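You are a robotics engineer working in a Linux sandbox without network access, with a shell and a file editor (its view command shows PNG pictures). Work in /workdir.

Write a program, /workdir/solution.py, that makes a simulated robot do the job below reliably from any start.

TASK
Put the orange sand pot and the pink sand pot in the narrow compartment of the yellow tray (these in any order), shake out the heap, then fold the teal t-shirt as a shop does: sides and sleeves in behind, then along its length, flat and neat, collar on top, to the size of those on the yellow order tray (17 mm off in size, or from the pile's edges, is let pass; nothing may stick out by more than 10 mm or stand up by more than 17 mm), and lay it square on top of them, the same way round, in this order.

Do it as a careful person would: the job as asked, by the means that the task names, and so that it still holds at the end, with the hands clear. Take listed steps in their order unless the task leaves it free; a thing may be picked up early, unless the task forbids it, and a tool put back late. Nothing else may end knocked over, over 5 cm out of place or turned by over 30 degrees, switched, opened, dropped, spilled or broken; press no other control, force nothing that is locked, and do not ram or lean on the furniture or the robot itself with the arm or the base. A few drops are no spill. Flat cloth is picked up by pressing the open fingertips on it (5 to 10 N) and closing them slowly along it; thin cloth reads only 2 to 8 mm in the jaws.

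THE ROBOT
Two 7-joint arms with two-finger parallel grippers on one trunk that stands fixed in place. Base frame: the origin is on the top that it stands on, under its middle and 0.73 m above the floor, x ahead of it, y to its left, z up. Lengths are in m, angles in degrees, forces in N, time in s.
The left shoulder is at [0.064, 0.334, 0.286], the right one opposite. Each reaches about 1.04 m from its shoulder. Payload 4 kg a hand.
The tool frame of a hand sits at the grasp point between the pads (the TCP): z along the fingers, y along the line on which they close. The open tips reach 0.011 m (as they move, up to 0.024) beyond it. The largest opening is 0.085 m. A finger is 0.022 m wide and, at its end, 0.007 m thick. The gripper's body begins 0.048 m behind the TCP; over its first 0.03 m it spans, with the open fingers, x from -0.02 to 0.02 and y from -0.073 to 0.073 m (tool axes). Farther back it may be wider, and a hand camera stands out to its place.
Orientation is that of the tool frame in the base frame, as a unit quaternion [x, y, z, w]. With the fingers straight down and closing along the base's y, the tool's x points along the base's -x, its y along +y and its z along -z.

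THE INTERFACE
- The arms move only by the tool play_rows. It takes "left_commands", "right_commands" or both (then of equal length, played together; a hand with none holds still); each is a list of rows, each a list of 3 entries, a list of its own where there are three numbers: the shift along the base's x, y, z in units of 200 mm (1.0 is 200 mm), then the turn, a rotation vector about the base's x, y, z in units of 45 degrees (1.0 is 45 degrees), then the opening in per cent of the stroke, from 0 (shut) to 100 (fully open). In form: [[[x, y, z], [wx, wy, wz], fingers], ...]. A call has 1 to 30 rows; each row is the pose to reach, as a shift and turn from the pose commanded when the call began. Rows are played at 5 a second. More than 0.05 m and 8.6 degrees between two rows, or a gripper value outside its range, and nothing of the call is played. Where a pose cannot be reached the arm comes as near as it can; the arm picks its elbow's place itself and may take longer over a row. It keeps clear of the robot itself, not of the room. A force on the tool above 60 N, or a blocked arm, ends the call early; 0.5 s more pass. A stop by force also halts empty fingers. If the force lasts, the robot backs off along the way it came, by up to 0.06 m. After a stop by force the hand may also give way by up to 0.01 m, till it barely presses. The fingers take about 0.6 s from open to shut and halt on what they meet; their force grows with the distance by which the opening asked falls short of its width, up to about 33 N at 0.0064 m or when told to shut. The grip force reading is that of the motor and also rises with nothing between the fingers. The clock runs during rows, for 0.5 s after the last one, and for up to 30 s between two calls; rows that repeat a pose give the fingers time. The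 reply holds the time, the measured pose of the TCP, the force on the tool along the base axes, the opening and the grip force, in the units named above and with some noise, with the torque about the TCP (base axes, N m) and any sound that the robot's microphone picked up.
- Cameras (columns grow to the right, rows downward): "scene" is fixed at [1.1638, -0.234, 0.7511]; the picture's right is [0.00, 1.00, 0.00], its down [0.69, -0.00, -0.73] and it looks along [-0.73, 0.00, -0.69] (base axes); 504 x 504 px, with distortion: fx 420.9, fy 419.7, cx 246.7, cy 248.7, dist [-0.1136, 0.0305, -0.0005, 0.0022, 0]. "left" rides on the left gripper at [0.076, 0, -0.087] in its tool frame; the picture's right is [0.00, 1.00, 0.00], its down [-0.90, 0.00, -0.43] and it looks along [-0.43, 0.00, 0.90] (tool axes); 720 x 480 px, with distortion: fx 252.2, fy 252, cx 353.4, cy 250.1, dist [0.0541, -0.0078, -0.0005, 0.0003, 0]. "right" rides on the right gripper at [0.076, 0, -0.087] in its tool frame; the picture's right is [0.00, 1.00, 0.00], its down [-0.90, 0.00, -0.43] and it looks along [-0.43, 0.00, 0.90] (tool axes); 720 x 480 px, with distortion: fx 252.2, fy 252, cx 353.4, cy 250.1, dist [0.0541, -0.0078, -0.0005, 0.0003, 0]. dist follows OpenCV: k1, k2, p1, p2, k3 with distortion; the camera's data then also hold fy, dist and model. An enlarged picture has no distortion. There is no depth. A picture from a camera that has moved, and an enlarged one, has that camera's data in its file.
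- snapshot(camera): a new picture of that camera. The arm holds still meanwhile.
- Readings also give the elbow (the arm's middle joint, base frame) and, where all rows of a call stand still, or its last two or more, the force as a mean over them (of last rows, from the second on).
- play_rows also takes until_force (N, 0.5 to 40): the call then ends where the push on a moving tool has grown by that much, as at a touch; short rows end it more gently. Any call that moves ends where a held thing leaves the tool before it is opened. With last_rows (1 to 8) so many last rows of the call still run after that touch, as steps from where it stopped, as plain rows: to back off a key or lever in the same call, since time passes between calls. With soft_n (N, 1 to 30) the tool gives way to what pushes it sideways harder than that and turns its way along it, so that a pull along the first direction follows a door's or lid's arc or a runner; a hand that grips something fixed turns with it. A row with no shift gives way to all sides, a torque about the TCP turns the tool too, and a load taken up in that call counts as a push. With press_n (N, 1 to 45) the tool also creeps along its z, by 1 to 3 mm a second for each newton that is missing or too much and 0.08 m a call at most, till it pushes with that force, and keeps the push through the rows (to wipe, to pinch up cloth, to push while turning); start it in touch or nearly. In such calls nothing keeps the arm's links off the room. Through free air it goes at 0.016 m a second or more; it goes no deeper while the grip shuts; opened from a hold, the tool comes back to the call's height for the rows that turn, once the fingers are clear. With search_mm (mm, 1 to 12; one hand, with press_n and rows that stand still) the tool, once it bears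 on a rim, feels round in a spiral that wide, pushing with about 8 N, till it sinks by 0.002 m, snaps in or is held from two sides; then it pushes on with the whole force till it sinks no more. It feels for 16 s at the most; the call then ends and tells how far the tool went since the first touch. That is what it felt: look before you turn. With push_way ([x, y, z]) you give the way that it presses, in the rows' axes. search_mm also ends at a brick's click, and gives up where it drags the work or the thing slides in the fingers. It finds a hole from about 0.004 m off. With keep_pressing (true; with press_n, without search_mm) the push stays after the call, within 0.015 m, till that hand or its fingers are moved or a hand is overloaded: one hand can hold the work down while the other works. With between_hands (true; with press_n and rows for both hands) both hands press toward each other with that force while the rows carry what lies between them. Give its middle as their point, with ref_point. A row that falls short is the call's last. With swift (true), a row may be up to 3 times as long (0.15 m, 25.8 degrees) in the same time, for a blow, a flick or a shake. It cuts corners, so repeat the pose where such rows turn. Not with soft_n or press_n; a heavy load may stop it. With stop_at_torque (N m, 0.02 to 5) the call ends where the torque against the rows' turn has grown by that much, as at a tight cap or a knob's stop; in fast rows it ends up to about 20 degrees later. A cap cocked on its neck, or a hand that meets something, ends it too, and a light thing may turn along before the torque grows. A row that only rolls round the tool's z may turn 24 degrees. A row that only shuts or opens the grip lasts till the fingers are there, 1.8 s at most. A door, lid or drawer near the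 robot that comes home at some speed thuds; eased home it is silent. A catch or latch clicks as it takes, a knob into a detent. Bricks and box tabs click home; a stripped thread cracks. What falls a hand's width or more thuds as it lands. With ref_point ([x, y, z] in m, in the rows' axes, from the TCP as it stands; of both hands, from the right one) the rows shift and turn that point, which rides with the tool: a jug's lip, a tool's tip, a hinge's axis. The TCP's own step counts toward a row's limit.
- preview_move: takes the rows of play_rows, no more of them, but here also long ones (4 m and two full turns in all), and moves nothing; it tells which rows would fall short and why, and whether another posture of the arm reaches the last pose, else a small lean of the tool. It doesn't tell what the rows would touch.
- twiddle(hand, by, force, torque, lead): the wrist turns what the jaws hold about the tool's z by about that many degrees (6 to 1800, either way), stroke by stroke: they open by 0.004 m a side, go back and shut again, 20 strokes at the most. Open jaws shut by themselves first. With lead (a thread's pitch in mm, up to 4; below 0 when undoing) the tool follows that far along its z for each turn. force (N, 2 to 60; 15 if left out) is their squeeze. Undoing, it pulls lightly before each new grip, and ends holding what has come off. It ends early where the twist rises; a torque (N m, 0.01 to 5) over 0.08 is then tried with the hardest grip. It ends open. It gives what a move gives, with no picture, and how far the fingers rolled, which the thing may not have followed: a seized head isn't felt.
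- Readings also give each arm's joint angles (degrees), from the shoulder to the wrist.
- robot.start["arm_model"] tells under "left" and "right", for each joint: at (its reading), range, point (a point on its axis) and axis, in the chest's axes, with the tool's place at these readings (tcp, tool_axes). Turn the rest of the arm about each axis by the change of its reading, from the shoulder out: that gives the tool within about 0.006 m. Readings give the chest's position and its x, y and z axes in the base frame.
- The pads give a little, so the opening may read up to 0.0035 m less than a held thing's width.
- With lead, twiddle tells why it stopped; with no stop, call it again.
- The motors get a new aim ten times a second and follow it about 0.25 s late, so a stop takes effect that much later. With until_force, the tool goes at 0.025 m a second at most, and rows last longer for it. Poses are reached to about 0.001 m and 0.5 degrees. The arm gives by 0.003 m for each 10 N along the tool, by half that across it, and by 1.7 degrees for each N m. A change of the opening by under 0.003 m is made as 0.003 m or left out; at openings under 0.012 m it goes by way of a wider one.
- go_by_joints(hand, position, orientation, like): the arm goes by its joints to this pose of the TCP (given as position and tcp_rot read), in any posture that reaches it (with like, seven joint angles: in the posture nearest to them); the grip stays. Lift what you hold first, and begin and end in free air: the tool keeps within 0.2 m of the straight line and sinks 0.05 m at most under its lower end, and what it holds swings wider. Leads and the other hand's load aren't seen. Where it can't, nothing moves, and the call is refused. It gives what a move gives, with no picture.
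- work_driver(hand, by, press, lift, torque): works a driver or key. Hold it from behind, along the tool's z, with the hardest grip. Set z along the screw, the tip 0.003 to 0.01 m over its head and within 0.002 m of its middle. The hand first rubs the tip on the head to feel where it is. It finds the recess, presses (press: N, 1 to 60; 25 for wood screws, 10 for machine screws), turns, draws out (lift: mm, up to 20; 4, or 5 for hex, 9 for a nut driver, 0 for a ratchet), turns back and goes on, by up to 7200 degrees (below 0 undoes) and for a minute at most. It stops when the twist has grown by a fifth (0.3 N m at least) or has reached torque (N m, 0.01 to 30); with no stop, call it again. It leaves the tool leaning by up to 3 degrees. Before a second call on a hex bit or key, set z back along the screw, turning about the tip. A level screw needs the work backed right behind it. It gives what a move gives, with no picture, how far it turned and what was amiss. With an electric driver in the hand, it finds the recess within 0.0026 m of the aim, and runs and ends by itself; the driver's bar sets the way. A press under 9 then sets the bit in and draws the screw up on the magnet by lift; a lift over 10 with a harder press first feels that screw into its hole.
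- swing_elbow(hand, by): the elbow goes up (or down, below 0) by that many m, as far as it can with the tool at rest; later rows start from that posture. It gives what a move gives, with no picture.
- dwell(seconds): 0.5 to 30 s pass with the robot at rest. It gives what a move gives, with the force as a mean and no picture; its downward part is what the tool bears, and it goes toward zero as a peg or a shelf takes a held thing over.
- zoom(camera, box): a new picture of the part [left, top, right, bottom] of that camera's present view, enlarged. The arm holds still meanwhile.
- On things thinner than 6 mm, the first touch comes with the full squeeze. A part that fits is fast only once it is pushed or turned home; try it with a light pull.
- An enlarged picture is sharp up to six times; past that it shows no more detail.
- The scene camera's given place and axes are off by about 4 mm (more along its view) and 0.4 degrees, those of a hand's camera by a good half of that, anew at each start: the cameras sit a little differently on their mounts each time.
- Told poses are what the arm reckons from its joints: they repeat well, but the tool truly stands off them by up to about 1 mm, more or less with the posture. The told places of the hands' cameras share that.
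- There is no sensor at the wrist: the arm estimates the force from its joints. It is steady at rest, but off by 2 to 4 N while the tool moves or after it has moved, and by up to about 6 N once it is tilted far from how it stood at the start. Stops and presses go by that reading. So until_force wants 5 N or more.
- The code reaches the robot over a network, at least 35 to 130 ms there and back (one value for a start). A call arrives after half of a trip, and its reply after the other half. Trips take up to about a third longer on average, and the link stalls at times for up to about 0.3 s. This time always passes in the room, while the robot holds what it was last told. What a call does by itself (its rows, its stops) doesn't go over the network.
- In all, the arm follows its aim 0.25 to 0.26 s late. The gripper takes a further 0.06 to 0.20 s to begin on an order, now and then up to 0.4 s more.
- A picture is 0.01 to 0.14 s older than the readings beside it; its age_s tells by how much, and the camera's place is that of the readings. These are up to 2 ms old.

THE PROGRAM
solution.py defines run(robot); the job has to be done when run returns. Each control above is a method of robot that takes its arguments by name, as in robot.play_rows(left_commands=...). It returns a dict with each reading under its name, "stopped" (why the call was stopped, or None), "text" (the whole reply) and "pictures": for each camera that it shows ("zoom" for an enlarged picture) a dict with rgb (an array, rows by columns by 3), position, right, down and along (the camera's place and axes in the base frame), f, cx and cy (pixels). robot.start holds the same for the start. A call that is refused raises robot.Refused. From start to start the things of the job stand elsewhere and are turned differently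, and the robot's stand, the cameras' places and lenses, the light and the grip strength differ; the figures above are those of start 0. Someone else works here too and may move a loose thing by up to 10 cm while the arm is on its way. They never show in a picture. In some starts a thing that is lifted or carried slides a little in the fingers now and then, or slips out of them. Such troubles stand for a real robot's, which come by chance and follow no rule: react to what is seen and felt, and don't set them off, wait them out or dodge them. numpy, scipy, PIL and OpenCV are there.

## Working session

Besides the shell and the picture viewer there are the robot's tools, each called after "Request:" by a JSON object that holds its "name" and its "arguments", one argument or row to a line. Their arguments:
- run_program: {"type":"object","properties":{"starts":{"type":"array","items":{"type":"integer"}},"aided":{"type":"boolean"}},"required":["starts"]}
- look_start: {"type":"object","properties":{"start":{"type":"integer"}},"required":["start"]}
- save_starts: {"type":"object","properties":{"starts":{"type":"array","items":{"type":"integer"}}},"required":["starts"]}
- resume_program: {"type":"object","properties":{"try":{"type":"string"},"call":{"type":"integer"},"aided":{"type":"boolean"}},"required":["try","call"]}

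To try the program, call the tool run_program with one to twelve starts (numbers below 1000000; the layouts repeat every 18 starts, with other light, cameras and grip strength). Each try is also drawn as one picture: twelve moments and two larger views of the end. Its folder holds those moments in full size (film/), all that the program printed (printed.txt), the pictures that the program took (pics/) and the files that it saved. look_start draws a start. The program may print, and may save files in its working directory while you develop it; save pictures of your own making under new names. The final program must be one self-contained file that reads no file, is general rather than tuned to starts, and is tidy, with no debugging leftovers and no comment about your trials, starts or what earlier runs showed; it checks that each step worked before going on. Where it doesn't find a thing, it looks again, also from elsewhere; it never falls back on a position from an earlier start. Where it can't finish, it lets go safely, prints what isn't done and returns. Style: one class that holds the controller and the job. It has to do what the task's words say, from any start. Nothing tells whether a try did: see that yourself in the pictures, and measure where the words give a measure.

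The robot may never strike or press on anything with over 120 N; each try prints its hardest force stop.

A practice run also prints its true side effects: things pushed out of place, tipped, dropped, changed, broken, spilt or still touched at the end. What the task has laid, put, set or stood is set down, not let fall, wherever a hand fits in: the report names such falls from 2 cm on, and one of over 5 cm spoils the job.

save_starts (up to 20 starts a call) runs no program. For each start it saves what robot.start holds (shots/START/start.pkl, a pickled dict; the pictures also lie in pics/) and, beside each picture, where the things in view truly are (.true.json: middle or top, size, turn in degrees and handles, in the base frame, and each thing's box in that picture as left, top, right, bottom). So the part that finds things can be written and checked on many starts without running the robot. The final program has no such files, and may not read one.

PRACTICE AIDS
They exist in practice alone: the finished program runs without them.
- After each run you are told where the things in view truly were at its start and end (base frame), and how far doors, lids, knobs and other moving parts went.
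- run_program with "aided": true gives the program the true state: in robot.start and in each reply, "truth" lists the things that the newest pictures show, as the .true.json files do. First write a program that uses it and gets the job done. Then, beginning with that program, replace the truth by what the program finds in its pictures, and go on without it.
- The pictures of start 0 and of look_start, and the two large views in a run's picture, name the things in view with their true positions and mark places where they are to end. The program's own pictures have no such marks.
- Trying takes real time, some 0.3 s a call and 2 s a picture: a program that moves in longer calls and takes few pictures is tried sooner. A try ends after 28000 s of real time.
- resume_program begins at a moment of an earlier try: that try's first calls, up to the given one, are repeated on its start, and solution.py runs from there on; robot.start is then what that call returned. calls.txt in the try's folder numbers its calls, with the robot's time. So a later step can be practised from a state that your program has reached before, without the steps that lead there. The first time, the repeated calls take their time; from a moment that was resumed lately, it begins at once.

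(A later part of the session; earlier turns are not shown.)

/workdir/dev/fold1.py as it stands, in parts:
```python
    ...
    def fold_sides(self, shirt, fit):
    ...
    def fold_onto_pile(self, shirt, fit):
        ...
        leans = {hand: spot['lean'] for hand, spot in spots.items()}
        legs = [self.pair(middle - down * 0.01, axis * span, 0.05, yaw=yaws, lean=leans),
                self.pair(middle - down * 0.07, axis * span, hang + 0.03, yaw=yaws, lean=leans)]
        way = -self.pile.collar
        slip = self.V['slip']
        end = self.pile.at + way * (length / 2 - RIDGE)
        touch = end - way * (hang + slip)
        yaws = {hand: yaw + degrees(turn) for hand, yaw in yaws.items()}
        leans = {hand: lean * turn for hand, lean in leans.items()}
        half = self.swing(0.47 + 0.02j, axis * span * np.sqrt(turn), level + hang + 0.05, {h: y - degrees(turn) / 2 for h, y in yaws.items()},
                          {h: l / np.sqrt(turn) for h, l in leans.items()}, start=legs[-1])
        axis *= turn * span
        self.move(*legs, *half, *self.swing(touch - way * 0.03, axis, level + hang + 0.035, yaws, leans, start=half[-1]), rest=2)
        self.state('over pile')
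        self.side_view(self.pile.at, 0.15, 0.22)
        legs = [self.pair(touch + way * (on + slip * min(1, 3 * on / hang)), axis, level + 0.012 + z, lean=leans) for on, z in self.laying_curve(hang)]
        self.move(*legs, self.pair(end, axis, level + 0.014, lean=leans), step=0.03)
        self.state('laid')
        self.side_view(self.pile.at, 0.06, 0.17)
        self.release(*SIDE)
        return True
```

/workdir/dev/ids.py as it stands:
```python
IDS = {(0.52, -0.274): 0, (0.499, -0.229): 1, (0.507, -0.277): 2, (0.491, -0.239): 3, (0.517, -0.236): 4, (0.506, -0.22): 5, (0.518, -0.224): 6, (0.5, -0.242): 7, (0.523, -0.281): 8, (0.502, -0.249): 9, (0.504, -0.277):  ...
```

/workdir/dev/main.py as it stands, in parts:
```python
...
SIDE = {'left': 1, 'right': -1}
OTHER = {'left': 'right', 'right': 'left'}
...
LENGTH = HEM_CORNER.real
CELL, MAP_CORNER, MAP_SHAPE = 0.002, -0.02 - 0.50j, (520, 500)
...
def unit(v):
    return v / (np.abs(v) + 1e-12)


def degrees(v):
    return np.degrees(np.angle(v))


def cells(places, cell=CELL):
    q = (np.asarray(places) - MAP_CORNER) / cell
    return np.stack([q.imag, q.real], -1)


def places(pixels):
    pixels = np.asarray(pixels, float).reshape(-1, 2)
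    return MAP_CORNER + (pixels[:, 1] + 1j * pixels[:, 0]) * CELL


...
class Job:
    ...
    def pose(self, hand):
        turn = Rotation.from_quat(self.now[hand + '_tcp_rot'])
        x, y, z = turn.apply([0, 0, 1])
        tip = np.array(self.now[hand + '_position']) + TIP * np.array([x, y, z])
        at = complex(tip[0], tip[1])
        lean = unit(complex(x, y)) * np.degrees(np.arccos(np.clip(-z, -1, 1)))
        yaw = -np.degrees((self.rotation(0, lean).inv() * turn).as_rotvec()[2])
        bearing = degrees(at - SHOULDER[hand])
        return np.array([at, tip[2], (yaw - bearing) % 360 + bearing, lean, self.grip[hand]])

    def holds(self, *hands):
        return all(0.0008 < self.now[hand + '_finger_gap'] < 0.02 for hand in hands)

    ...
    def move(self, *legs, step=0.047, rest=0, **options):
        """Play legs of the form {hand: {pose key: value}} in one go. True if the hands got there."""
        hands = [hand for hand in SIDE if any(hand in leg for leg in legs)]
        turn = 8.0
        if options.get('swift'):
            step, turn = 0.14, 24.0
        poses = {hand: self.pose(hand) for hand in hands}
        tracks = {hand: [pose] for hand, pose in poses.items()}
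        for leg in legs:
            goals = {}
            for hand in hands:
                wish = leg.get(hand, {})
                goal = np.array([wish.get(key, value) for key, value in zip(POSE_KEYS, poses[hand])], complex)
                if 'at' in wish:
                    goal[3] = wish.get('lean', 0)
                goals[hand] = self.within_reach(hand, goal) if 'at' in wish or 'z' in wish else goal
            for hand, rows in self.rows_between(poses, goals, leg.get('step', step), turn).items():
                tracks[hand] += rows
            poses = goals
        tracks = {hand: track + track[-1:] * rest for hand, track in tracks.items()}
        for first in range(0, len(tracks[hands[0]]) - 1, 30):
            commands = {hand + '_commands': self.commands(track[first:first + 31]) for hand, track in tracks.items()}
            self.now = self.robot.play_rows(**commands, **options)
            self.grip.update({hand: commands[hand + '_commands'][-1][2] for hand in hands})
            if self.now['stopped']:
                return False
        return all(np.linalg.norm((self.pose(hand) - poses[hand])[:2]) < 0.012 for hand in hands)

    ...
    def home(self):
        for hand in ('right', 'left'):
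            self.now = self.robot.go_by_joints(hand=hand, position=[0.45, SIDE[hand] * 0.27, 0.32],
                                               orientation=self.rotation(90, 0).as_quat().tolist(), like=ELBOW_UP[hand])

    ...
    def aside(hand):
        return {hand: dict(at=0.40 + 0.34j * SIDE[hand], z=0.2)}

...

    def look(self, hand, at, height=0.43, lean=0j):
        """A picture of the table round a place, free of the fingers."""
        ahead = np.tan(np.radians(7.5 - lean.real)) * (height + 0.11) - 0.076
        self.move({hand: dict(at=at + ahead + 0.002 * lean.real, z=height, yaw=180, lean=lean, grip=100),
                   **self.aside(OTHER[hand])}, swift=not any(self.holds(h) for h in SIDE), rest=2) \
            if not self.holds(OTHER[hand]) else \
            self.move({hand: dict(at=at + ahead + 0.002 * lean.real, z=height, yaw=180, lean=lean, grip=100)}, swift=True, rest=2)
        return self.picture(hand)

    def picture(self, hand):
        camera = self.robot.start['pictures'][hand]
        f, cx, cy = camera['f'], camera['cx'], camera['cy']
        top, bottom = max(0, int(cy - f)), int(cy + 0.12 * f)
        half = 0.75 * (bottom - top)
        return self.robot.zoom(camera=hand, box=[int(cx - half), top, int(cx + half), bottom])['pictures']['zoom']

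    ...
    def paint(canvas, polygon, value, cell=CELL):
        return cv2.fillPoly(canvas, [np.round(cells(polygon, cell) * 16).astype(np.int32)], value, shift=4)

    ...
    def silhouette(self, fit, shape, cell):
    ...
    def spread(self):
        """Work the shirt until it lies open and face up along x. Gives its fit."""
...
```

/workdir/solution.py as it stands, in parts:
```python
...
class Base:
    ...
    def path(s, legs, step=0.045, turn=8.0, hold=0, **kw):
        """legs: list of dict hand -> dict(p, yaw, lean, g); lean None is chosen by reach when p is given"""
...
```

```bash
cd /workdir/dev; python3 - <<'E'
s=open('main.py').read()
a=s.index("    def look(self"); b=s.index("    def picture(self")
s=s[:a]+'''    def look(self, hand, at, height=0.43, lean=0.0):
        """A picture of the table round a place, free of the fingers."""
        tilt = np.radians(lean)
        camera = 0.076 * np.cos(tilt) - 0.111 * np.sin(tilt)
        middle = (height + 0.111) * (np.tan(tilt + 0.337) + np.tan(tilt - 0.576)) / 2
        leg = {hand: dict(at=at - camera - middle, z=height, yaw=180, lean=lean, grip=100)}
        if not self.holds(OTHER[hand]):
            leg.update(self.aside(OTHER[hand]))
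        self.move(leg, rest=1)
        return self.picture(hand)

'''+s[b:]
open('main.py','w').write(s)
E
cat > devx.py <<'E'


import time, json
class Dev(Job):
    def __init__(self, robot):
        super().__init__(robot)
        self.t0 = time.time(); self.file = open('log.txt', 'w'); self.n = 0
        self.truth = robot.start.get('truth')
    def log(self, *a):
        print(f'[{self.now["t"]:.1f} {time.time()-self.t0:.0f}s]', *a, file=self.file, flush=True)
    def say(self, *a):
        self.log(*a); print(*a, flush=True)
    def fmt(self, h):
        p = self.pose(h)
        return f"{h[0]} ({p[0].real:.3f},{p[0].imag:.3f},{p[1].real:.4f}) yaw {p[2].real:.0f} lean ({p[3].real:.0f},{p[3].imag:.0f}) gap {self.now[h+'_finger_gap']} F {self.now[h+'_wrist_force']} q {[round(a) for a in self.now[h+'_joint angles']]} el {np.round(self.now[h+'_elbow'],2).tolist()}"
    def state(self, tag):
        for h in SIDE: self.log(' ', tag, self.fmt(h))
    def move(self, *legs, **kw):
        ok = super().move(*legs, **kw)
        hands = [h for h in SIDE if any(h in l for l in legs)]
        if not ok and 'press_n' not in kw or self.now['stopped']:
            self.log('!! SHORT', self.now['stopped'], {h: {k: np.round(v, 3) for k, v in legs[-1].get(h, {}).items()} for h in hands}, self.now['text'][:300].replace('\n', ' '))
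        for h in hands: self.log('    ', 'press' if 'press_n' in kw else 'move', self.fmt(h))
        return ok
    def thing(self, name):
        for x in self.truth or []:
            if x['name'] == name: return x
    def picture(self, hand):
        c = self.robot.start['pictures'][hand]
        real = self.robot
        class Spy:
            start = real.start
            def zoom(s, **k):
                r = real.zoom(**k); self.truth = r.get('truth'); return r
        self.robot = Spy()
        try: p = super().picture(hand)
        finally: self.robot = real
        t = self.thing('teal t-shirt')
        if t: self.log('truth', {k: t[k] for k in ('own_corners', 'neck', 'lies_open', 'top_z')})
        return p
    def save(self, tag, view, crop=True):
        self.n += 1
        im = np.clip(view, 0, 255).astype(np.uint8)
        if crop: im = im[45:345, 70:430]
        im = np.ascontiguousarray(im[:, :, ::-1]); cv2.putText(im, tag, (3, 14), 0, 0.45, (255, 255, 255), 1)
        cv2.imwrite(f'v{self.n:02d}.png', im)
    def note(self, shirt, flatness, flat, score, folded):
        t = self.thing('teal t-shirt') or {}
        self.log('fit', round(flatness, 3), np.round(flat, 3), round(score, 3), np.round(folded, 3), 'face', shirt.face_up)
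        im = shirt.view.copy()
        s = self.silhouette(flat if flatness > max(0.75, score - 0.05) else folded, MAP_SHAPE, CELL)
        if score > 0.7: cv2.drawContours(im, cv2.findContours(s, 0, 1)[0], -1, (255, 0, 0), 1)
        self.save(f"{flatness:.2f} {score:.2f} open {t.get('lies_open')} top {t.get('top_z')}", im)
    def tip_spot(self, shirt, tip):
        spot = super().tip_spot(shirt, tip)
        im = shirt.view.copy(); cv2.circle(im, tuple(cells(spot['at']).astype(int).tolist()), 4, (255, 0, 0), -1)
        self.save('tip', im)
        return spot
    def hang_and_lay(self, spots, span, edge):
        self.log('pass', edge, [np.round(s['at'], 3) for s in spots], span)
        super().hang_and_lay(spots, span, edge)
    def print_faces_ahead(self):
        r = super().print_faces_ahead(); self.log('print ahead', r)
        self.save(f'hang {r}', self.hanging, False)
        return r
    def survey(self, tag):
        self.look('right', 0.36 - 0.06j, 0.40)
        shirt = self.see_shirt(at=0.36 + 0.04j)
        t = self.thing('teal t-shirt') or {}
        self.save(f"{tag} open {t.get('lies_open')} top {t.get('top_z')}", shirt.view)
        return shirt
    def side_view(self, at, z, r):
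        p = self.robot.start['pictures']['scene']
        d = np.array([at.real, at.imag, z]) - p['position']; k = d @ p['along']
        u = p['cx'] + p['f'] * (d @ p['right']) / k; v = p['cy'] + p['f'] * (d @ p['down']) / k; r = p['f'] * r / k
        self.robot.zoom(camera='scene', box=[int(max(0, u - r)), int(max(0, v - r)), int(min(504, u + r)), int(min(504, v + r))])
    def true_pile(self):
        N = [t for t in self.robot.start['truth'] if t['name'].startswith('narrow')][0]
        v = 1j * np.exp(1j * np.radians(N['yaw']))
        self.pile = SimpleNamespace(at=complex(*N['top'][:2]) + 0.178 * v, collar=v, size=0.229 + 0.189j, top=0.046)
        self.near = 0.135

class Dry(Dev):
    def holds(self, *hands): return all(self.grip[h] < 1 for h in hands)
    def move(self, *legs, **kw):
        kw.pop('press_n', None)
        legs = [{h: (dict(w, z=max(np.real(w['z']), self.floor)) if isinstance(w, dict) and 'z' in w else w) for h, w in l.items()} for l in legs]
        return super().move(*legs, **kw)
    def fake(self, mask, face=True):
        view = np.full(MAP_SHAPE + (3,), 100, np.float32); view[mask > 0] = (50, 120, 118)
        return SimpleNamespace(view=view, mask=mask, seen=np.ones_like(mask), points=places(cv2.findNonZero(mask)), face_up=face)
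    def see_shirt(self, hand='right', at=0.36 + 0j):
        self.look(hand, at)
        return self.queue.pop(0)
    def print_faces_ahead(self): return self.faces.pop(0)
    def script(self, k):
        Z = lambda: np.zeros(MAP_SHAPE, np.uint8)
        heap = self.fake(self.paint(Z(), np.array([.35 - .11j, .28 - .06j, .135 - .23j, .184 - .26j, .3 - .22j]), 1))
        bundle = lambda s: self.fake(self.paint(Z(), np.array([.37 + .27j * s, .43, .39 - .22j * s, .33 - .1j * s]), 1))
        m = 1 if k % 2 else -1
        ss = self.fake(self.silhouette([.355, 0, 0, np.pi, 0, .25, 0], MAP_SHAPE, CELL))
        d = self.fake(self.silhouette([.29, -0.045 * m, np.pi - 0.66 * m + 0 * np.pi, np.pi, 0, .255, 0], MAP_SHAPE, CELL))
        flat = lambda P, y=0: self.fake(self.silhouette([.355, y, np.pi if P else 0], MAP_SHAPE, CELL))
        self.queue = [heap, bundle(1)] + ([bundle(-1)] if self.V['trails'] == 2 else [])
        P = k % 4 < 2
        self.faces = [k % 3 == 0]
        if k % 6 < 3:
            self.queue += [d, flat(not self.faces[0])]; self.faces.append(P)
        else:
            self.queue += [ss, flat(self.faces[0])]; self.faces.append(not P)
        self.queue.append(flat(P, -0.02))
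        strip = self.fake(self.paint(Z(), np.array([.137 - .08j, .137 + .11j, .572 + .11j, .572 - .08j]), 1))
        one = self.fake(self.silhouette([.355, 0.03, np.pi if P else 0, np.pi / 2, 0.09, .355, 0.03], MAP_SHAPE, CELL))
        self.queue += [strip] if self.V['fold'] == 'Z' else [one, strip]

def variant(me):
    return dict(rounds=6, passes=2, trails=1 + (me % 4 == 3), across=[0.095, 0.125][me % 2], perp=me % 3 == 2,
                fold='Z' if me % 4 == 1 else 'T', roll=[0, 0, 0.03, 0.0][me % 4], taut=0.008, tilt=[0, 30, 30][me % 3], apart=6, slip=0.02)
E
cat > dry.py <<'E'

def run(robot, floor=0.125):
    s = Dry(robot); s.floor = floor
    me = IDS[tuple(s.thing('orange sand pot')['centre'][:2])]
    s.V = variant(me); s.log(me, s.V)
    s.true_pile(); s.script(me)
    s.home()
    s.look('right', 0.69 - 0.16j, 0.40, 10)
    s.look('right', s.pile.at, 0.26, 12)
    for n in ('orange', 'pink'):
        c = [t for t in robot.start['truth'] if t['name'].startswith(n)][0]['centre']
        s.move({'right': dict(at=complex(*c[:2]), z=0.13, yaw=90 if n == 'pink' else 180, grip=100)}); s.picture('right')
    shirt, fit = s.spread()
    s.fold_sides(shirt, fit)
    shirt = s.survey('sides')
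    s.fold_onto_pile(shirt, fit)
    s.say('done')
E
cat > mock.py <<'E'
import numpy as np, pickle, json
from scipy.spatial.transform import Rotation as Rot
class Refused(Exception): pass
SH = {'left': np.array([0.064, 0.334, 0.286]), 'right': np.array([0.064, -0.334, 0.286])}
def margins(h, p, r):
    z = r.apply([0, 0, 1]); w = p - 0.3095 * z - SH[h]; d = np.linalg.norm(w)
    if not 0.15 < d < 0.733: return d, 180, 0, w + SH[h], SH[h]
    u = w / d; up = np.array([0, 0, 1.0]) - u * u[2]; up /= np.linalg.norm(up)
    a = (0.421 ** 2 - 0.314 ** 2 + d * d) / (2 * d); e = a * u + np.sqrt(0.421 ** 2 - a * a) * up
    f = w - e; n = np.cross(up, u); x = r.apply([1, 0, 0])
    ref = np.cross(n, z); q7 = np.degrees(np.arctan2(x @ np.cross(z, ref), x @ ref))
    return d, np.degrees(np.arccos(f @ z / 0.314)), q7, w + SH[h], e + SH[h]
def balls(h, p, r):
    d, q6, q7, w, e = margins(h, p, r)
    B = [(SH[h] + (e - SH[h]) * t, 0.05) for t in np.linspace(0, 1, 8)] + [(e + (w - e) * t, 0.045) for t in np.linspace(0, 1, 8)]
    B += [(p + r.apply([0, 0, -k]), 0.043) for k in np.linspace(0.09, 0.3, 7)] + [(p + r.apply([0.076, 0, -0.087]), 0.022), (p + r.apply([0.05, 0, -0.17]), 0.03)]
    B += [(p + r.apply([0, k, -0.06]), 0.02) for k in (-0.045, 0, 0.045)] + [(SH[h] * [1, 1, k], 0.05) for k in (0.1, 0.4, 0.7)]
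    return np.array([b[0] for b in B]), np.array([b[1] for b in B])
class Mock:
    Refused = Refused
    def __init__(s, i):
        s.start = pickle.load(open(f'/workdir/shots/{i}/start.pkl', 'rb'))
        s.start['truth'] = json.load(open(f'/workdir/shots/{i}/pics/000_scene.true.json'))['things']
        s.st = dict(s.start); s.n = 0
    def reply(s):
        s.n += 1
        return dict(s.st, stopped=None)
    def go_by_joints(s, hand, position, orientation, like=None):
        s.st[hand + '_position'] = position; s.st[hand + '_tcp_rot'] = orientation; return s.reply()
    def play_rows(s, left_commands=None, right_commands=None, **kw):
        import traceback
        who = [f.name for f in traceback.extract_stack() if f.name not in ('move', 'play_rows', '<module>', 'run')][-2:]
        tr = {}; warn = {}
        if left_commands and right_commands: assert len(left_commands) == len(right_commands)
        for h, rows in (('left', left_commands), ('right', right_commands)):
            if not rows: continue
            assert 1 <= len(rows) <= 30
            json.dumps(rows)
            p0 = np.array(s.st[h + '_position']); r0 = Rot.from_quat(s.st[h + '_tcp_rot']); pp, rr = p0, r0
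            m = 3 if kw.get('swift') else 1
            tr[h] = []
            for d, w, g in rows:
                p = p0 + 0.2 * np.array(d); r = Rot.from_rotvec(np.radians(45 * np.array(w))) * r0
                assert np.linalg.norm(p - pp) <= 0.05 * m and np.degrees((r * rr.inv()).magnitude()) <= 8.6 * m and 0 <= g <= 100, (h, p - pp, np.degrees((r * rr.inv()).magnitude()))
                pp, rr = p, r; tr[h].append((p, r))
                dd, q6, q7, w, e = margins(h, p, r)
                if not (0.247 < dd < 0.728 and q6 < 114): warn['reach' + h] = (p.round(3), round(dd, 3), round(q6))
                if abs(q7) > 168: warn['q7' + h] = (p.round(3), round(q7))
                if h == 'left' and max(e[1], w[1]) > 0.40: warn['wall'] = (p.round(3), e.round(2), w.round(2))
            s.st[h + '_position'] = pp.tolist(); s.st[h + '_tcp_rot'] = rr.as_quat().tolist(); s.st[h + '_finger_gap'] = max(0.004, g * 0.00085)
            n = len(rows)
        worst = 0.025
        for k in range(n):
            (a, ra), (b, rb) = [balls(h, *(tr[h][k] if h in tr else (np.array(s.st[h + '_position']), Rot.from_quat(s.st[h + '_tcp_rot'])))) for h in ('left', 'right')]
            D = np.linalg.norm(a[:, None] - b, axis=-1) - ra[:, None] - rb
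            if D.min() < worst: worst = D.min(); warn['arms'] = (round(worst, 3), tuple(int(v) for v in np.unravel_index(D.argmin(), D.shape)), a[16].round(2), b[16].round(2))
        if warn: print('  !!', s.n, who, warn)
        s.st['t'] += 0.2 * n + 0.6
        return s.reply()
    def snapshot(s, camera): return s.reply()
    def dwell(s, seconds): return s.reply()
    def zoom(s, camera, box):
        r = s.reply(); r['pictures'] = {'zoom': s.start['pictures'][camera]}; return r
E
cat main.py fold1.py ids.py devx.py dry.py > ../solution.py
cat > t5.py <<'E'
import sys,os; sys.path[:0]=['/workdir','/workdir/dev']; os.chdir('/workdir/tmp')
import solution as S, mock
for i in map(int,sys.argv[1:]):
    print('=====',i); m=mock.Mock(i); S.run(m,0.0); print(m.st['t'],m.n); os.system('grep "pass\|SHORT" log.txt | cut -c1-200')
E
python3 t5.py 0 1 2 3 4 5 2>&1 | cut -c1-260
```

```text
/workdir/dev/t5.py:4: SyntaxWarning: invalid escape sequence '\|'
  print('=====',i); m=mock.Mock(i); S.run(m,0.0); print(m.st['t'],m.n); os.system('grep "pass\|SHORT" log.txt | cut -c1-200')
===== 0
  !! 6 [] {'q7right': (array([ 0.52 , -0.274,  0.154]), -173)}
  !! 12 ['spread', 'shake_out'] {'q7right': (array([ 0.4  , -0.34 ,  0.224]), 179)}
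  !! 17 ['shake_out', 'trail'] {'q7right': (array([ 0.4  , -0.34 ,  0.224]), 179)}
  !! 19 ['see_shirt', 'look'] {'q7right': (array([ 0.391, -0.275,  0.282]), -170)}
  !! 25 ['spread', 'shake_out'] {'q7right': (array([ 0.46 , -0.235,  0.424]), -174)}
  !! 26 ['spread', 'shake_out'] {'q7right': (array([ 0.46 , -0.235,  0.404]), -174)}
  !! 27 ['shake_out', 'lay'] {'q7right': (array([ 0.657, -0.235,  0.369]), -178)}
  !! 28 ['shake_out', 'lay'] {'q7right': (array([ 0.339, -0.235,  0.142]), -168)}
  !! 33 ['hang_and_lay', 'pinch'] {'q7left': (array([0.385, 0.275, 0.174]), 168)}
  !! 37 ['hang_and_lay', 'hang_and_lay'] {'arms': (np.float64(0.015), (27, 25), array([0.4 , 0.07, 0.54]), array([ 0.4 , -0.07,  0.54]))}
  !! 38 ['hang_and_lay', 'lay'] {'arms': (np.float64(0.018), (27, 25), array([0.44, 0.07, 0.53]), array([ 0.44, -0.08,  0.53]))}
  !! 39 ['hang_and_lay', 'lay'] {'arms': (np.float64(0.015), (27, 25), array([0.52, 0.06, 0.47]), array([ 0.52, -0.08,  0.47]))}
  !! 40 ['spread', 'release'] {'arms': (np.float64(0.015), (27, 25), array([0.19, 0.06, 0.12]), array([ 0.19, -0.08,  0.12]))}
  !! 41 ['spread', 'release'] {'arms': (np.float64(0.015), (27, 25), array([0.19, 0.06, 0.16]), array([ 0.19, -0.08,  0.16]))}
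  !! 42 ['see_shirt', 'look'] {'q7left': (array([0.4  , 0.34 , 0.224]), -179)}
  !! 44 ['hang_and_lay', 'pinch'] {'q7left': (array([0.487, 0.23 , 0.174]), -169), 'q7right': (array([ 0.515, -0.11 ,  0.205]), 172)}
  !! 53 ['see_shirt', 'look'] {'q7right': (array([ 0.264, -0.065,  0.287]), -171)}
  !! 55 ['tuck', 'pinch'] {'q7left': (array([0.51 , 0.118, 0.149]), 169)}
  !! 63 ['survey', 'look'] {'q7left': (array([0.4  , 0.34 , 0.224]), -179)}
  !! 65 ['see_shirt', 'look'] {'q7left': (array([0.4  , 0.34 , 0.224]), -179)}
  !! 67 ['tuck', 'pinch'] {'q7left': (array([0.378, 0.304, 0.216]), 174)}
  !! 75 ['survey', 'look'] {'q7left': (array([0.4  , 0.34 , 0.224]), -179)}
  !! 77 ['see_shirt', 'look'] {'q7left': (array([0.4  , 0.34 , 0.224]), -179)}
  !! 79 ['fold_onto_pile', 'pinch'] {'q7left': (array([0.391, 0.299, 0.21 ]), -170)}
  !! 83 ['fold_onto_pile'] {'q7left': (array([0.723, 0.061, 0.312]), 170), 'arms': (np.float64(0.016), (23, 17), array([0.67, 0.07, 0.4 ]), array([ 0.78, -0.02,  0.38]))}
  !! 85 ['fold_onto_pile'] {'q7left': (array([0.72 , 0.046, 0.301]), 169), 'arms': (np.float64(0.008), (23, 17), array([ 0.69, -0.  ,  0.36]), array([ 0.81, -0.07,  0.35]))}
done
[0.0 0s] 0 {'rounds': 6, 'passes': 2, 'trails': 1, 'across': 0.095, 'perp': False, 'fold': 'T', 'roll': 0, 'taut': 0.008, 'tilt': 0, 'apart': 6, 'slip': 0.02}
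[52.2 1s] pass shoulders [np.complex128(0.483+0.085j), np.complex128(0.373+0.222j)] 0.17522687161617675
[73.6 1s] pass hem [np.complex128(0.557+0.141j), np.complex128(0.557-0.141j)] 0.2820588745030697
144.20000000000002 89
===== 1
  !! 12 ['spread', 'shake_out'] {'q7right': (array([ 0.4  , -0.34 ,  0.224]), 179)}
  !! 17 ['shake_out', 'trail'] {'q7right': (array([ 0.4  , -0.34 ,  0.224]), 179)}
  !! 19 ['see_shirt', 'look'] {'q7right': (array([ 0.391, -0.275,  0.282]), -170)}
  !! 25 ['spread', 'shake_out'] {'q7right': (array([ 0.46 , -0.235,  0.424]), -174)}
  !! 26 ['spread', 'shake_out'] {'q7right': (array([ 0.46 , -0.235,  0.404]), -174)}
  !! 27 ['shake_out', 'lay'] {'q7right': (array([ 0.657, -0.235,  0.369]), -178)}
  !! 28 ['shake_out', 'lay'] {'q7right': (array([ 0.339, -0.235,  0.142]), -168)}
  !! 33 ['spread', 'shake_out'] {'q7right': (array([ 0.4  , -0.34 ,  0.224]), 179)}
  !! 34 ['shake_out', 'pinch'] {'q7left': (array([0.317, 0.222, 0.154]), 177)}
  !! 38 ['shake_out', 'trail'] {'q7right': (array([ 0.4  , -0.34 ,  0.224]), 179)}
  !! 39 ['shake_out', 'trail'] {'q7left': (array([0.37 , 0.28 , 0.039]), 176)}
  !! 40 ['see_shirt', 'look'] {'q7right': (array([ 0.391, -0.275,  0.282]), -170)}
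  !! 42 ['shake_out', 'pinch'] {'q7right': (array([ 0.444, -0.222,  0.134]), -172)}
  !! 43 ['shake_out', 'pinch'] {'q7right': (array([ 0.444, -0.222,  0.029]), -172)}
  !! 44 ['shake_out', 'pinch'] {'q7right': (array([ 0.444, -0.222,  0.029]), -172)}
  !! 45 ['shake_out', 'pinch'] {'q7right': (array([ 0.444, -0.222,  0.029]), -172)}
  !! 46 ['spread', 'shake_out'] {'q7left': (array([0.46 , 0.235, 0.424]), 172), 'q7right': (array([ 0.46 , -0.235,  0.424]), -174)}
  !! 47 ['spread', 'shake_out'] {'q7left': (array([0.46 , 0.235, 0.404]), 172), 'q7right': (array([ 0.46 , -0.235,  0.404]), -174)}
  !! 48 ['shake_out', 'lay'] {'q7left': (array([0.657, 0.235, 0.369]), 176), 'q7right': (array([ 0.657, -0.235,  0.369]), -179)}
  !! 49 ['shake_out', 'lay'] {'q7left': (array([0.375, 0.235, 0.2  ]), 168), 'q7right': (array([ 0.339, -0.235,  0.142]), -169)}
  !! 52 ['see_shirt', 'look'] {'q7left': (array([0.4  , 0.34 , 0.224]), -173)}
  !! 54 ['hang_and_lay', 'pinch'] {'q7left': (array([0.426, 0.287, 0.204]), 172)}
  !! 63 ['see_shirt', 'look'] {'q7left': (array([0.4  , 0.34 , 0.224]), -179)}
  !! 65 ['spread', 'shake_out'] {'q7right': (array([ 0.4  , -0.34 ,  0.224]), 179)}
  !! 66 ['shake_out', 'pinch'] {'q7left': (array([0.415, 0.3  , 0.215]), 170)}
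  !! 70 ['shake_out', 'trail'] {'q7right': (array([ 0.4  , -0.34 ,  0.224]), 179)}
  !! 72 ['see_shirt', 'look'] {'q7right': (array([ 0.391, -0.275,  0.282]), -170)}
Traceback (most recent call last):
<unknown>:1: SyntaxWarning: invalid escape sequence '\|'
  File "/workdir/dev/t5.py", line 4, in <module>
    print('=====',i); m=mock.Mock(i); S.run(m,0.0); print(m.st['t'],m.n); os.system('grep "pass\|SHORT" log.txt | cut -c1-200')
                                      ~~~~~^^^^^^^
  File "/workdir/solution.py", line 777, in run
    shirt, fit = s.spread()
                 ~~~~~~~~^^
  File "/workdir/solution.py", line 520, in spread
    self.shake_out(shirt, self.V['trails'])
    ~~~~~~~~~~~~~~^^^^^^^^^^^^^^^^^^^^^^^^^
  File "/workdir/solution.py", line 422, in shake_out
    spot = self.trail(hand)
  File "/workdir/solution.py", line 409, in trail
    shirt = self.see_shirt(OTHER[hand], 0.36 - 0.08 * way)
  File "/workdir/solution.py", line 740, in see_shirt
    return self.queue.pop(0)
           ~~~~~~~~~~~~~~^^^
IndexError: pop from empty list
```

```bash
cd /workdir/dev; python3 - <<'E'
s=open('mock.py').read().replace("ref = np.cross(n, z);","ref = -np.cross(n, z);").replace("(round(worst, 3),","(round(float(worst), 3),")
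open('mock.py','w').write(s)
s=open('devx.py').read()
a=s.index("        d = self.fake(self.silhouette([.29"); b=s.index("        flat = lambda P")
s=s[:a]+'''        A, B = 0.128 - 0.235j * m, 0.42 + 0.145j * m
        r = unit(1j / (B - A)); r *= np.sign(((0 - A) * r).real); c = 0.255 + (LENGTH / 2 - (A + B) / 2) * r
        d = self.fake(self.silhouette([c.real, c.imag, np.angle(r), np.pi, 0, .255, 0], MAP_SHAPE, CELL))
'''+s[b:]
s=s.replace("[0.095, 0.125]","[0.105, 0.13]")
open('devx.py','w').write(s)
s=open('t5.py').read().replace('grep "pass\\|SHORT"','grep -E "] pass|SHORT|strip|refit"')
open('t5.py','w').write(s)
E
cat main.py fold1.py ids.py devx.py dry.py > ../solution.py;python3 t5.py 0 1 2 3 4 5 6 7 8 9 10 11 2>&1 | sed 's/np.complex128//g; s/array//g' | cut -c1-230
```

```text
===== 0
  !! 83 ['fold_onto_pile'] {'arms': (0.016, (23, 17), ([0.67, 0.07, 0.4 ]), ([ 0.78, -0.02,  0.38]))}
  !! 85 ['fold_onto_pile'] {'arms': (0.008, (23, 17), ([ 0.69, -0.  ,  0.36]), ([ 0.81, -0.07,  0.35]))}
done
[52.2 1s] pass shoulders [(0.402-0.18j), (0.522-0.023j)] 0.19522687161617674
[71.8 1s] pass hem [(0.557+0.141j), (0.557-0.141j)] 0.2820588745030697
[109.0 2s] refit 0.9971264367816092 [0.35516764 0.02984929 3.13812558 0.09      ]
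[125.4 2s] strip 0.4340000088485854 widths [0.19 0.19 0.19 0.19 0.19 0.19 0.19] crease 0.225
142.4 89
===== 1
  !! 71 ['fold_onto_pile'] {'arms': (-0.005, (23, 17), ([0.65, 0.04, 0.4 ]), ([ 0.77, -0.01,  0.38]))}
  !! 73 ['fold_onto_pile'] {'arms': (-0.006, (23, 17), ([0.65, 0.02, 0.38]), ([ 0.77, -0.03,  0.37]))}
  !! 75 ['fold_onto_pile', 'release'] {'arms': (0.019, (15, 11), ([ 0.61, -0.2 ,  0.17]), ([ 0.78, -0.24,  0.17]))}
  !! 76 ['fold_onto_pile', 'release'] {'arms': (0.024, (15, 11), ([ 0.6 , -0.19,  0.21]), ([ 0.77, -0.24,  0.22]))}
done
[52.0 1s] pass shoulders [(0.527-0.001j), (0.376+0.193j)] 0.24522687161617676
[73.6 1s] pass hem [(0.153-0.141j), (0.153+0.141j)] 0.2820588745030697
[115.4 2s] strip 0.4340000088485854 widths [0.19 0.19 0.19 0.19 0.19 0.19 0.19] crease 0.225
132.40000000000003 77
===== 2
  !! 33 ['hang_and_lay', 'pinch'] {'arms': (0.015, (23, 23), ([ 0.52, -0.02,  0.22]), ([ 0.4 , -0.18,  0.22]))}
  !! 34 ['hang_and_lay', 'pinch'] {'arms': (0.015, (23, 23), ([ 0.52, -0.02,  0.12]), ([ 0.4 , -0.18,  0.12]))}
  !! 35 ['hang_and_lay', 'pinch'] {'arms': (0.015, (23, 23), ([ 0.52, -0.02,  0.12]), ([ 0.4 , -0.18,  0.12]))}
  !! 36 ['hang_and_lay', 'pinch'] {'arms': (0.015, (23, 23), ([ 0.52, -0.02,  0.12]), ([ 0.4 , -0.18,  0.12]))}
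  !! 37 ['hang_and_lay', 'hang_and_lay'] {'arms': (-0.001, (23, 23), ([0.41, 0.09, 0.5 ]), ([ 0.4 , -0.11,  0.5 ]))}
  !! 38 ['hang_and_lay', 'lay'] {'arms': (-0.001, (23, 23), ([0.11, 0.06, 0.51]), ([ 0.11, -0.13,  0.51]))}
  !! 39 ['hang_and_lay', 'lay'] {'arms': (-0.001, (23, 23), ([0.14, 0.06, 0.5 ]), ([ 0.13, -0.13,  0.5 ]))}
  !! 40 ['spread', 'release'] {'arms': (-0.001, (23, 23), ([0.52, 0.06, 0.12]), ([ 0.52, -0.13,  0.12]))}
  !! 41 ['spread', 'release'] {'arms': (-0.001, (23, 23), ([0.52, 0.06, 0.17]), ([ 0.52, -0.13,  0.17]))}
  !! 42 ['see_shirt', 'look'] {'arms': (0.016, (23, 23), ([0.51, 0.09, 0.22]), ([ 0.5 , -0.12,  0.24]))}
  !! 83 ['fold_onto_pile'] {'q7right': (([ 0.477, -0.008,  0.324]), -171), 'arms': (0.014, (14, 15), ([0.68, 0.07, 0.41]), ([0.55, 0.02, 0.41]))}
  !! 85 ['fold_onto_pile'] {'arms': (-0.02, (19, 18), ([ 0.77, -0.09,  0.26]), ([ 0.67, -0.11,  0.29]))}
  !! 87 ['fold_onto_pile', 'release'] {'arms': (-0.009, (19, 18), ([ 0.76, -0.16,  0.15]), ([ 0.66, -0.18,  0.17]))}
  !! 88 ['fold_onto_pile', 'release'] {'arms': (-0.018, (16, 27), ([ 0.71, -0.13,  0.24]), ([ 0.66, -0.18,  0.26]))}
done
[52.2 1s] pass shoulders [(0.402-0.18j), (0.522-0.023j)] 0.19522687161617674
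[72.6 1s] pass hem [(0.153-0.141j), (0.153+0.141j)] 0.2820588745030697
[112.0 2s] refit 0.9936868239049477 [ 0.35580075  0.02980527 -0.002       0.09      ]
[128.8 2s] strip 0.4340000949932554 widths [0.19 0.19 0.19 0.19 0.19 0.19 0.19] crease 0.225
146.8 89
===== 3
  !! 93 ['fold_onto_pile'] {'q7right': (([ 0.499, -0.01 ,  0.322]), -169), 'arms': (0.003, (14, 21), ([0.71, 0.05, 0.4 ]), ([0.59, 0.02, 0.41]))}
  !! 95 ['fold_onto_pile'] {'arms': (-0.016, (20, 19), ([ 0.75, -0.07,  0.32]), ([ 0.65, -0.09,  0.34]))}
  !! 97 ['fold_onto_pile', 'release'] {'arms': (0.003, (18, 17), ([ 0.74, -0.19,  0.15]), ([ 0.64, -0.22,  0.17]))}
  !! 98 ['fold_onto_pile', 'release'] {'arms': (-0.007, (16, 27), ([ 0.69, -0.15,  0.24]), ([ 0.64, -0.22,  0.26]))}
done
[70.6 1s] pass hem [(0.557+0.141j), (0.557-0.141j)] 0.2820588745030697
[91.0 1s] pass shoulders [(0.515-0.121j), (0.513+0.125j)] 0.24522687161617676
[127.8 2s] refit 0.9936868239049477 [ 0.35580075  0.02980527 -0.002       0.09      ]
[144.0 2s] strip 0.4340000949932554 widths [0.19 0.19 0.19 0.19 0.19 0.19 0.19] crease 0.225
161.4 99
===== 4
  !! 83 ['fold_onto_pile'] {'arms': (-0.019, (23, 17), ([0.63, 0.05, 0.4 ]), ([0.75, 0.02, 0.38]))}
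  !! 85 ['fold_onto_pile'] {'arms': (-0.019, (23, 17), ([0.63, 0.03, 0.39]), ([0.75, 0.01, 0.37]))}
  !! 87 ['fold_onto_pile', 'release'] {'arms': (0.006, (15, 11), ([ 0.63, -0.19,  0.17]), ([ 0.8 , -0.21,  0.17]))}
  !! 88 ['fold_onto_pile', 'release'] {'arms': (0.009, (15, 11), ([ 0.62, -0.19,  0.2 ]), ([ 0.79, -0.21,  0.2 ]))}
done
[52.0 1s] pass hem [(0.557+0.141j), (0.557-0.141j)] 0.2820588745030697
[72.6 1s] pass shoulders [(0.185+0.1j), (0.182-0.095j)] 0.19522687161617674
[108.6 2s] refit 0.9971264367816092 [0.35516764 0.02984929 3.13812558 0.09      ]
[125.2 2s] strip 0.4340000088485854 widths [0.19 0.19 0.19 0.19 0.19 0.19 0.19] crease 0.225
143.00000000000003 89
===== 5
  !! 71 ['fold_onto_pile'] {'arms': (-0.006, (23, 17), ([0.66, 0.05, 0.4 ]), ([0.78, 0.  , 0.38]))}
  !! 73 ['fold_onto_pile'] {'arms': (-0.008, (23, 17), ([0.66, 0.02, 0.38]), ([ 0.78, -0.02,  0.36]))}
  !! 75 ['fold_onto_pile', 'release'] {'arms': (0.021, (15, 11), ([ 0.63, -0.19,  0.17]), ([ 0.8 , -0.23,  0.17]))}
done
[52.0 1s] pass hem [(0.557+0.141j), (0.557-0.141j)] 0.2820588745030697
[72.6 1s] pass shoulders [(0.197+0.125j), (0.195-0.12j)] 0.24522687161617676
[113.6 2s] strip 0.4340000088485854 widths [0.19 0.19 0.19 0.19 0.19 0.19 0.19] crease 0.225
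130.60000000000002 77
===== 6
  !! 83 ['fold_onto_pile'] {'q7right': (([ 0.514, -0.003,  0.322]), -172), 'arms': (0.024, (14, 15), ([0.68, 0.08, 0.41]), ([0.55, 0.01, 0.41]))}
  !! 85 ['fold_onto_pile'] {'arms': (-0.005, (19, 18), ([ 0.79, -0.09,  0.26]), ([ 0.69, -0.12,  0.29]))}
  !! 87 ['fold_onto_pile', 'release'] {'arms': (0.004, (18, 16), ([ 0.78, -0.15,  0.14]), ([ 0.69, -0.2 ,  0.17]))}
  !! 88 ['fold_onto_pile', 'release'] {'arms': (-0.011, (16, 27), ([ 0.73, -0.12,  0.23]), ([ 0.69, -0.2 ,  0.26]))}
done
[52.2 1s] pass shoulders [(0.402-0.18j), (0.522-0.023j)] 0.19522687161617674
[71.8 1s] pass hem [(0.557+0.141j), (0.557-0.141j)] 0.2820588745030697
[109.2 2s] refit 0.9936868239049477 [ 0.35580075  0.02980527 -0.002       0.09      ]
[125.8 2s] strip 0.4340000949932554 widths [0.19 0.19 0.19 0.19 0.19 0.19 0.19] crease 0.225
143.60000000000002 89
===== 7
  !! 93 ['fold_onto_pile'] {'q7right': (([ 0.493, -0.008,  0.321]), -169), 'arms': (-0.002, (14, 21), ([0.72, 0.05, 0.4 ]), ([0.59, 0.03, 0.4 ]))}
  !! 95 ['fold_onto_pile'] {'q7right': (([ 0.61 , -0.224,  0.084]), -171), 'arms': (-0.012, (15, 22), ([0.72, 0.03, 0.37]), ([0.6 , 0.  , 0.38]))}
  !! 97 ['fold_onto_pile', 'release'] {'q7right': (([ 0.61 , -0.224,  0.084]), -171), 'arms': (0.016, (19, 18), ([ 0.72, -0.18,  0.15]), ([ 0.61, -0.22,  0.17]))}
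  !! 98 ['fold_onto_pile', 'release'] {'q7right': (([ 0.61 , -0.224,  0.174]), -171), 'arms': (0.014, (16, 27), ([ 0.68, -0.15,  0.24]), ([ 0.61, -0.22,  0.26]))}
done
[70.6 1s] pass shoulders [(0.527-0.001j), (0.376+0.193j)] 0.24522687161617676
[90.4 1s] pass hem [(0.153-0.141j), (0.153+0.141j)] 0.2820588745030697
[129.8 2s] refit 0.9936868239049477 [ 0.35580075  0.02980527 -0.002       0.09      ]
[146.2 2s] strip 0.4340000949932554 widths [0.19 0.19 0.19 0.19 0.19 0.19 0.19] crease 0.225
163.20000000000002 99
===== 8
  !! 33 ['hang_and_lay', 'pinch'] {'arms': (0.015, (23, 23), ([ 0.52, -0.02,  0.22]), ([ 0.4 , -0.18,  0.22]))}
  !! 34 ['hang_and_lay', 'pinch'] {'arms': (0.015, (23, 23), ([ 0.52, -0.02,  0.12]), ([ 0.4 , -0.18,  0.12]))}
  !! 35 ['hang_and_lay', 'pinch'] {'arms': (0.015, (23, 23), ([ 0.52, -0.02,  0.12]), ([ 0.4 , -0.18,  0.12]))}
  !! 36 ['hang_and_lay', 'pinch'] {'arms': (0.015, (23, 23), ([ 0.52, -0.02,  0.12]), ([ 0.4 , -0.18,  0.12]))}
  !! 37 ['hang_and_lay', 'hang_and_lay'] {'arms': (-0.001, (23, 23), ([0.41, 0.09, 0.5 ]), ([ 0.4 , -0.11,  0.5 ]))}
  !! 38 ['hang_and_lay', 'lay'] {'arms': (-0.001, (23, 23), ([0.11, 0.06, 0.51]), ([ 0.11, -0.13,  0.51]))}
  !! 39 ['hang_and_lay', 'lay'] {'arms': (-0.001, (23, 23), ([0.14, 0.06, 0.5 ]), ([ 0.13, -0.13,  0.5 ]))}
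  !! 40 ['spread', 'release'] {'arms': (-0.001, (23, 23), ([0.52, 0.06, 0.12]), ([ 0.52, -0.13,  0.12]))}
  !! 41 ['spread', 'release'] {'arms': (-0.001, (23, 23), ([0.52, 0.06, 0.17]), ([ 0.52, -0.13,  0.17]))}
  !! 42 ['see_shirt', 'look'] {'arms': (0.016, (23, 23), ([0.51, 0.09, 0.22]), ([ 0.5 , -0.12,  0.24]))}
  !! 83 ['fold_onto_pile'] {'arms': (-0.018, (23, 17), ([0.64, 0.02, 0.4 ]), ([ 0.76, -0.  ,  0.38]))}
  !! 85 ['fold_onto_pile'] {'arms': (-0.018, (23, 17), ([0.64, 0.01, 0.39]), ([ 0.76, -0.01,  0.37]))}
  !! 87 ['fold_onto_pile', 'release'] {'arms': (0.019, (15, 11), ([ 0.63, -0.21,  0.17]), ([ 0.81, -0.23,  0.17]))}
  !! 88 ['fold_onto_pile', 'release'] {'arms': (0.024, (15, 11), ([ 0.62, -0.21,  0.2 ]), ([ 0.8 , -0.23,  0.2 ]))}
done
[52.0 1s] pass shoulders [(0.402-0.18j), (0.522-0.023j)] 0.19522687161617674
[72.4 1s] pass hem [(0.153-0.141j), (0.153+0.141j)] 0.2820588745030697
[111.6 2s] refit 0.9971264367816092 [0.35516764 0.02984929 3.13812558 0.09      ]
[128.2 2s] strip 0.4340000088485854 widths [0.19 0.19 0.19 0.19 0.19 0.19 0.19] crease 0.225
146.00000000000003 89
===== 9
  !! 71 ['fold_onto_pile'] {'arms': (-0.002, (23, 17), ([0.65, 0.07, 0.4 ]), ([0.76, 0.01, 0.38]))}
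  !! 73 ['fold_onto_pile'] {'arms': (-0.005, (23, 17), ([0.64, 0.02, 0.37]), ([ 0.76, -0.03,  0.36]))}
  !! 75 ['fold_onto_pile', 'release'] {'arms': (0.006, (15, 11), ([ 0.6 , -0.18,  0.17]), ([ 0.77, -0.21,  0.17]))}
  !! 76 ['fold_onto_pile', 'release'] {'arms': (0.011, (15, 11), ([ 0.59, -0.17,  0.22]), ([ 0.77, -0.21,  0.22]))}
done
[52.0 1s] pass hem [(0.557+0.141j), (0.557-0.141j)] 0.2820588745030697
[72.4 1s] pass shoulders [(0.515-0.121j), (0.513+0.125j)] 0.24522687161617676
[112.2 2s] strip 0.4340000088485854 widths [0.19 0.19 0.19 0.19 0.19 0.19 0.19] crease 0.225
129.20000000000002 77
===== 10
  !! 83 ['fold_onto_pile'] {'q7right': (([0.531, 0.003, 0.32 ]), -168), 'arms': (0.017, (14, 15), ([0.68, 0.07, 0.41]), ([0.56, 0.01, 0.41]))}
  !! 85 ['fold_onto_pile'] {'q7right': (([ 0.653, -0.218,  0.084]), -174), 'arms': (-0.004, (15, 21), ([0.75, 0.  , 0.35]), ([ 0.64, -0.03,  0.37]))}
  !! 87 ['fold_onto_pile', 'release'] {'q7right': (([ 0.653, -0.218,  0.084]), -174), 'arms': (0.017, (18, 17), ([ 0.75, -0.16,  0.15]), ([ 0.65, -0.22,  0.17]))}
  !! 88 ['fold_onto_pile', 'release'] {'q7right': (([ 0.653, -0.218,  0.174]), -174), 'arms': (0.009, (16, 27), ([ 0.71, -0.13,  0.24]), ([ 0.65, -0.22,  0.26]))}
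done
[52.2 1s] pass hem [(0.557+0.141j), (0.557-0.141j)] 0.2820588745030697
[72.8 1s] pass shoulders [(0.185+0.1j), (0.182-0.095j)] 0.19522687161617674
[108.6 2s] refit 0.9936868239049477 [ 0.35580075  0.02980527 -0.002       0.09      ]
[125.4 2s] strip 0.4340000949932554 widths [0.19 0.19 0.19 0.19 0.19 0.19 0.19] crease 0.225
142.4 89
===== 11
  !! 93 ['fold_onto_pile'] {'q7right': (([ 0.47 , -0.016,  0.324]), -172), 'arms': (0.005, (14, 21), ([0.72, 0.05, 0.4 ]), ([0.59, 0.02, 0.41]))}
  !! 95 ['fold_onto_pile'] {'arms': (-0.021, (20, 19), ([ 0.75, -0.07,  0.32]), ([ 0.65, -0.08,  0.34]))}
  !! 97 ['fold_onto_pile', 'release'] {'arms': (-0.001, (19, 18), ([ 0.74, -0.19,  0.15]), ([ 0.64, -0.22,  0.17]))}
  !! 98 ['fold_onto_pile', 'release'] {'arms': (-0.011, (16, 27), ([ 0.69, -0.15,  0.24]), ([ 0.64, -0.22,  0.26]))}
done
[70.6 1s] pass hem [(0.557+0.141j), (0.557-0.141j)] 0.2820588745030697
[91.2 1s] pass shoulders [(0.197+0.125j), (0.195-0.12j)] 0.24522687161617676
[129.4 2s] refit 0.9936868239049477 [ 0.35580075  0.02980527 -0.002       0.09      ]
[145.8 2s] strip 0.4340000949932554 widths [0.19 0.19 0.19 0.19 0.19 0.19 0.19] crease 0.225
163.6 99
```

```bash
cd /workdir/dev; python3 - <<'E'
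s=open('fold1.py').read()
s=s.replace("""        leans = {hand: lean * turn for hand, lean in leans.items()}
""","""        leans = {hand: lean * turn for hand, lean in leans.items()}
        halfway = {hand: lean / np.sqrt(turn) for hand, lean in leans.items()}
        leans['right'] += 24 * self.pile.collar
        leans['left'] += self.V['lx'] * (degrees(turn) > 0)
""").replace("{h: l / np.sqrt(turn) for h, l in leans.items()}, start","halfway, start")
open('fold1.py','w').write(s)
s=open('devx.py').read().replace("perp=me % 3 == 2","perp=me % 6 in (1, 5)").replace("apart=6,","apart=6, lx=[10, 22][me % 2],")
open('devx.py','w').write(s)
E
cat main.py fold1.py ids.py devx.py dry.py > ../solution.py;python3 t5.py 0 1 2 3 4 5 6 7 8 9 10 11 2>&1 | sed 's/np.complex128//g; s/array//g' | grep "==\|!!" | cut -c1-230
```

```text
===== 0
===== 1
===== 2
  !! 83 ['fold_onto_pile'] {'q7right': (([0.523, 0.005, 0.321]), -169)}
  !! 85 ['fold_onto_pile'] {'q7right': (([ 0.662, -0.193,  0.082]), -171), 'arms': (0.022, (17, 27), ([ 0.76, -0.16,  0.15]), ([ 0.66, -0.23,  0.16]))}
  !! 87 ['fold_onto_pile', 'release'] {'q7right': (([ 0.662, -0.193,  0.082]), -171), 'arms': (0.022, (17, 27), ([ 0.76, -0.16,  0.15]), ([ 0.66, -0.23,  0.16]))}
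  !! 88 ['fold_onto_pile', 'release'] {'q7right': (([ 0.658, -0.229,  0.172]), -175), 'arms': (0.021, (17, 27), ([ 0.74, -0.15,  0.18]), ([ 0.66, -0.24,  0.19]))}
===== 3
  !! 93 ['fold_onto_pile'] {'q7right': (([ 0.528, -0.006,  0.32 ]), -169)}
  !! 95 ['fold_onto_pile'] {'q7right': (([ 0.638, -0.231,  0.082]), -178)}
  !! 97 ['fold_onto_pile', 'release'] {'q7right': (([ 0.638, -0.231,  0.082]), -178)}
  !! 98 ['fold_onto_pile', 'release'] {'q7right': (([ 0.636, -0.267,  0.172]), 178)}
===== 4
===== 5
===== 6
  !! 83 ['fold_onto_pile'] {'q7right': (([0.572, 0.011, 0.319]), -170)}
  !! 85 ['fold_onto_pile'] {'q7right': (([ 0.693, -0.209,  0.082]), 180), 'arms': (0.025, (17, 27), ([ 0.79, -0.04,  0.31]), ([ 0.69, -0.11,  0.33]))}
  !! 87 ['fold_onto_pile', 'release'] {'q7right': (([ 0.693, -0.209,  0.082]), 180), 'arms': (0.025, (17, 27), ([ 0.78, -0.15,  0.14]), ([ 0.69, -0.25,  0.16]))}
  !! 88 ['fold_onto_pile', 'release'] {'q7right': (([ 0.693, -0.246,  0.172]), 176)}
===== 7
  !! 93 ['fold_onto_pile'] {'q7right': (([ 0.514, -0.005,  0.319]), -171)}
  !! 95 ['fold_onto_pile'] {'q7right': (([ 0.611, -0.234,  0.082]), 175)}
  !! 97 ['fold_onto_pile', 'release'] {'q7right': (([ 0.611, -0.234,  0.082]), 175)}
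  !! 98 ['fold_onto_pile', 'release'] {'q7right': (([ 0.612, -0.271,  0.172]), 171)}
===== 8
===== 9
===== 10
  !! 83 ['fold_onto_pile'] {'q7right': (([0.581, 0.013, 0.315]), -168)}
  !! 85 ['fold_onto_pile'] {'q7right': (([ 0.654, -0.227,  0.082]), 173)}
  !! 87 ['fold_onto_pile', 'release'] {'q7right': (([ 0.654, -0.227,  0.082]), 173)}
  !! 88 ['fold_onto_pile', 'release'] {'q7right': (([ 0.657, -0.264,  0.172]), 169)}
===== 11
  !! 93 ['fold_onto_pile'] {'q7right': (([ 0.501, -0.011,  0.322]), -171), 'arms': (0.025, (17, 16), ([0.77, 0.05, 0.39]), ([ 0.66, -0.01,  0.39]))}
  !! 95 ['fold_onto_pile'] {'q7right': (([ 0.638, -0.225,  0.082]), -175)}
  !! 97 ['fold_onto_pile', 'release'] {'q7right': (([ 0.638, -0.225,  0.082]), -175)}
  !! 98 ['fold_onto_pile', 'release'] {'q7right': (([ 0.634, -0.262,  0.172]), -179)}
```

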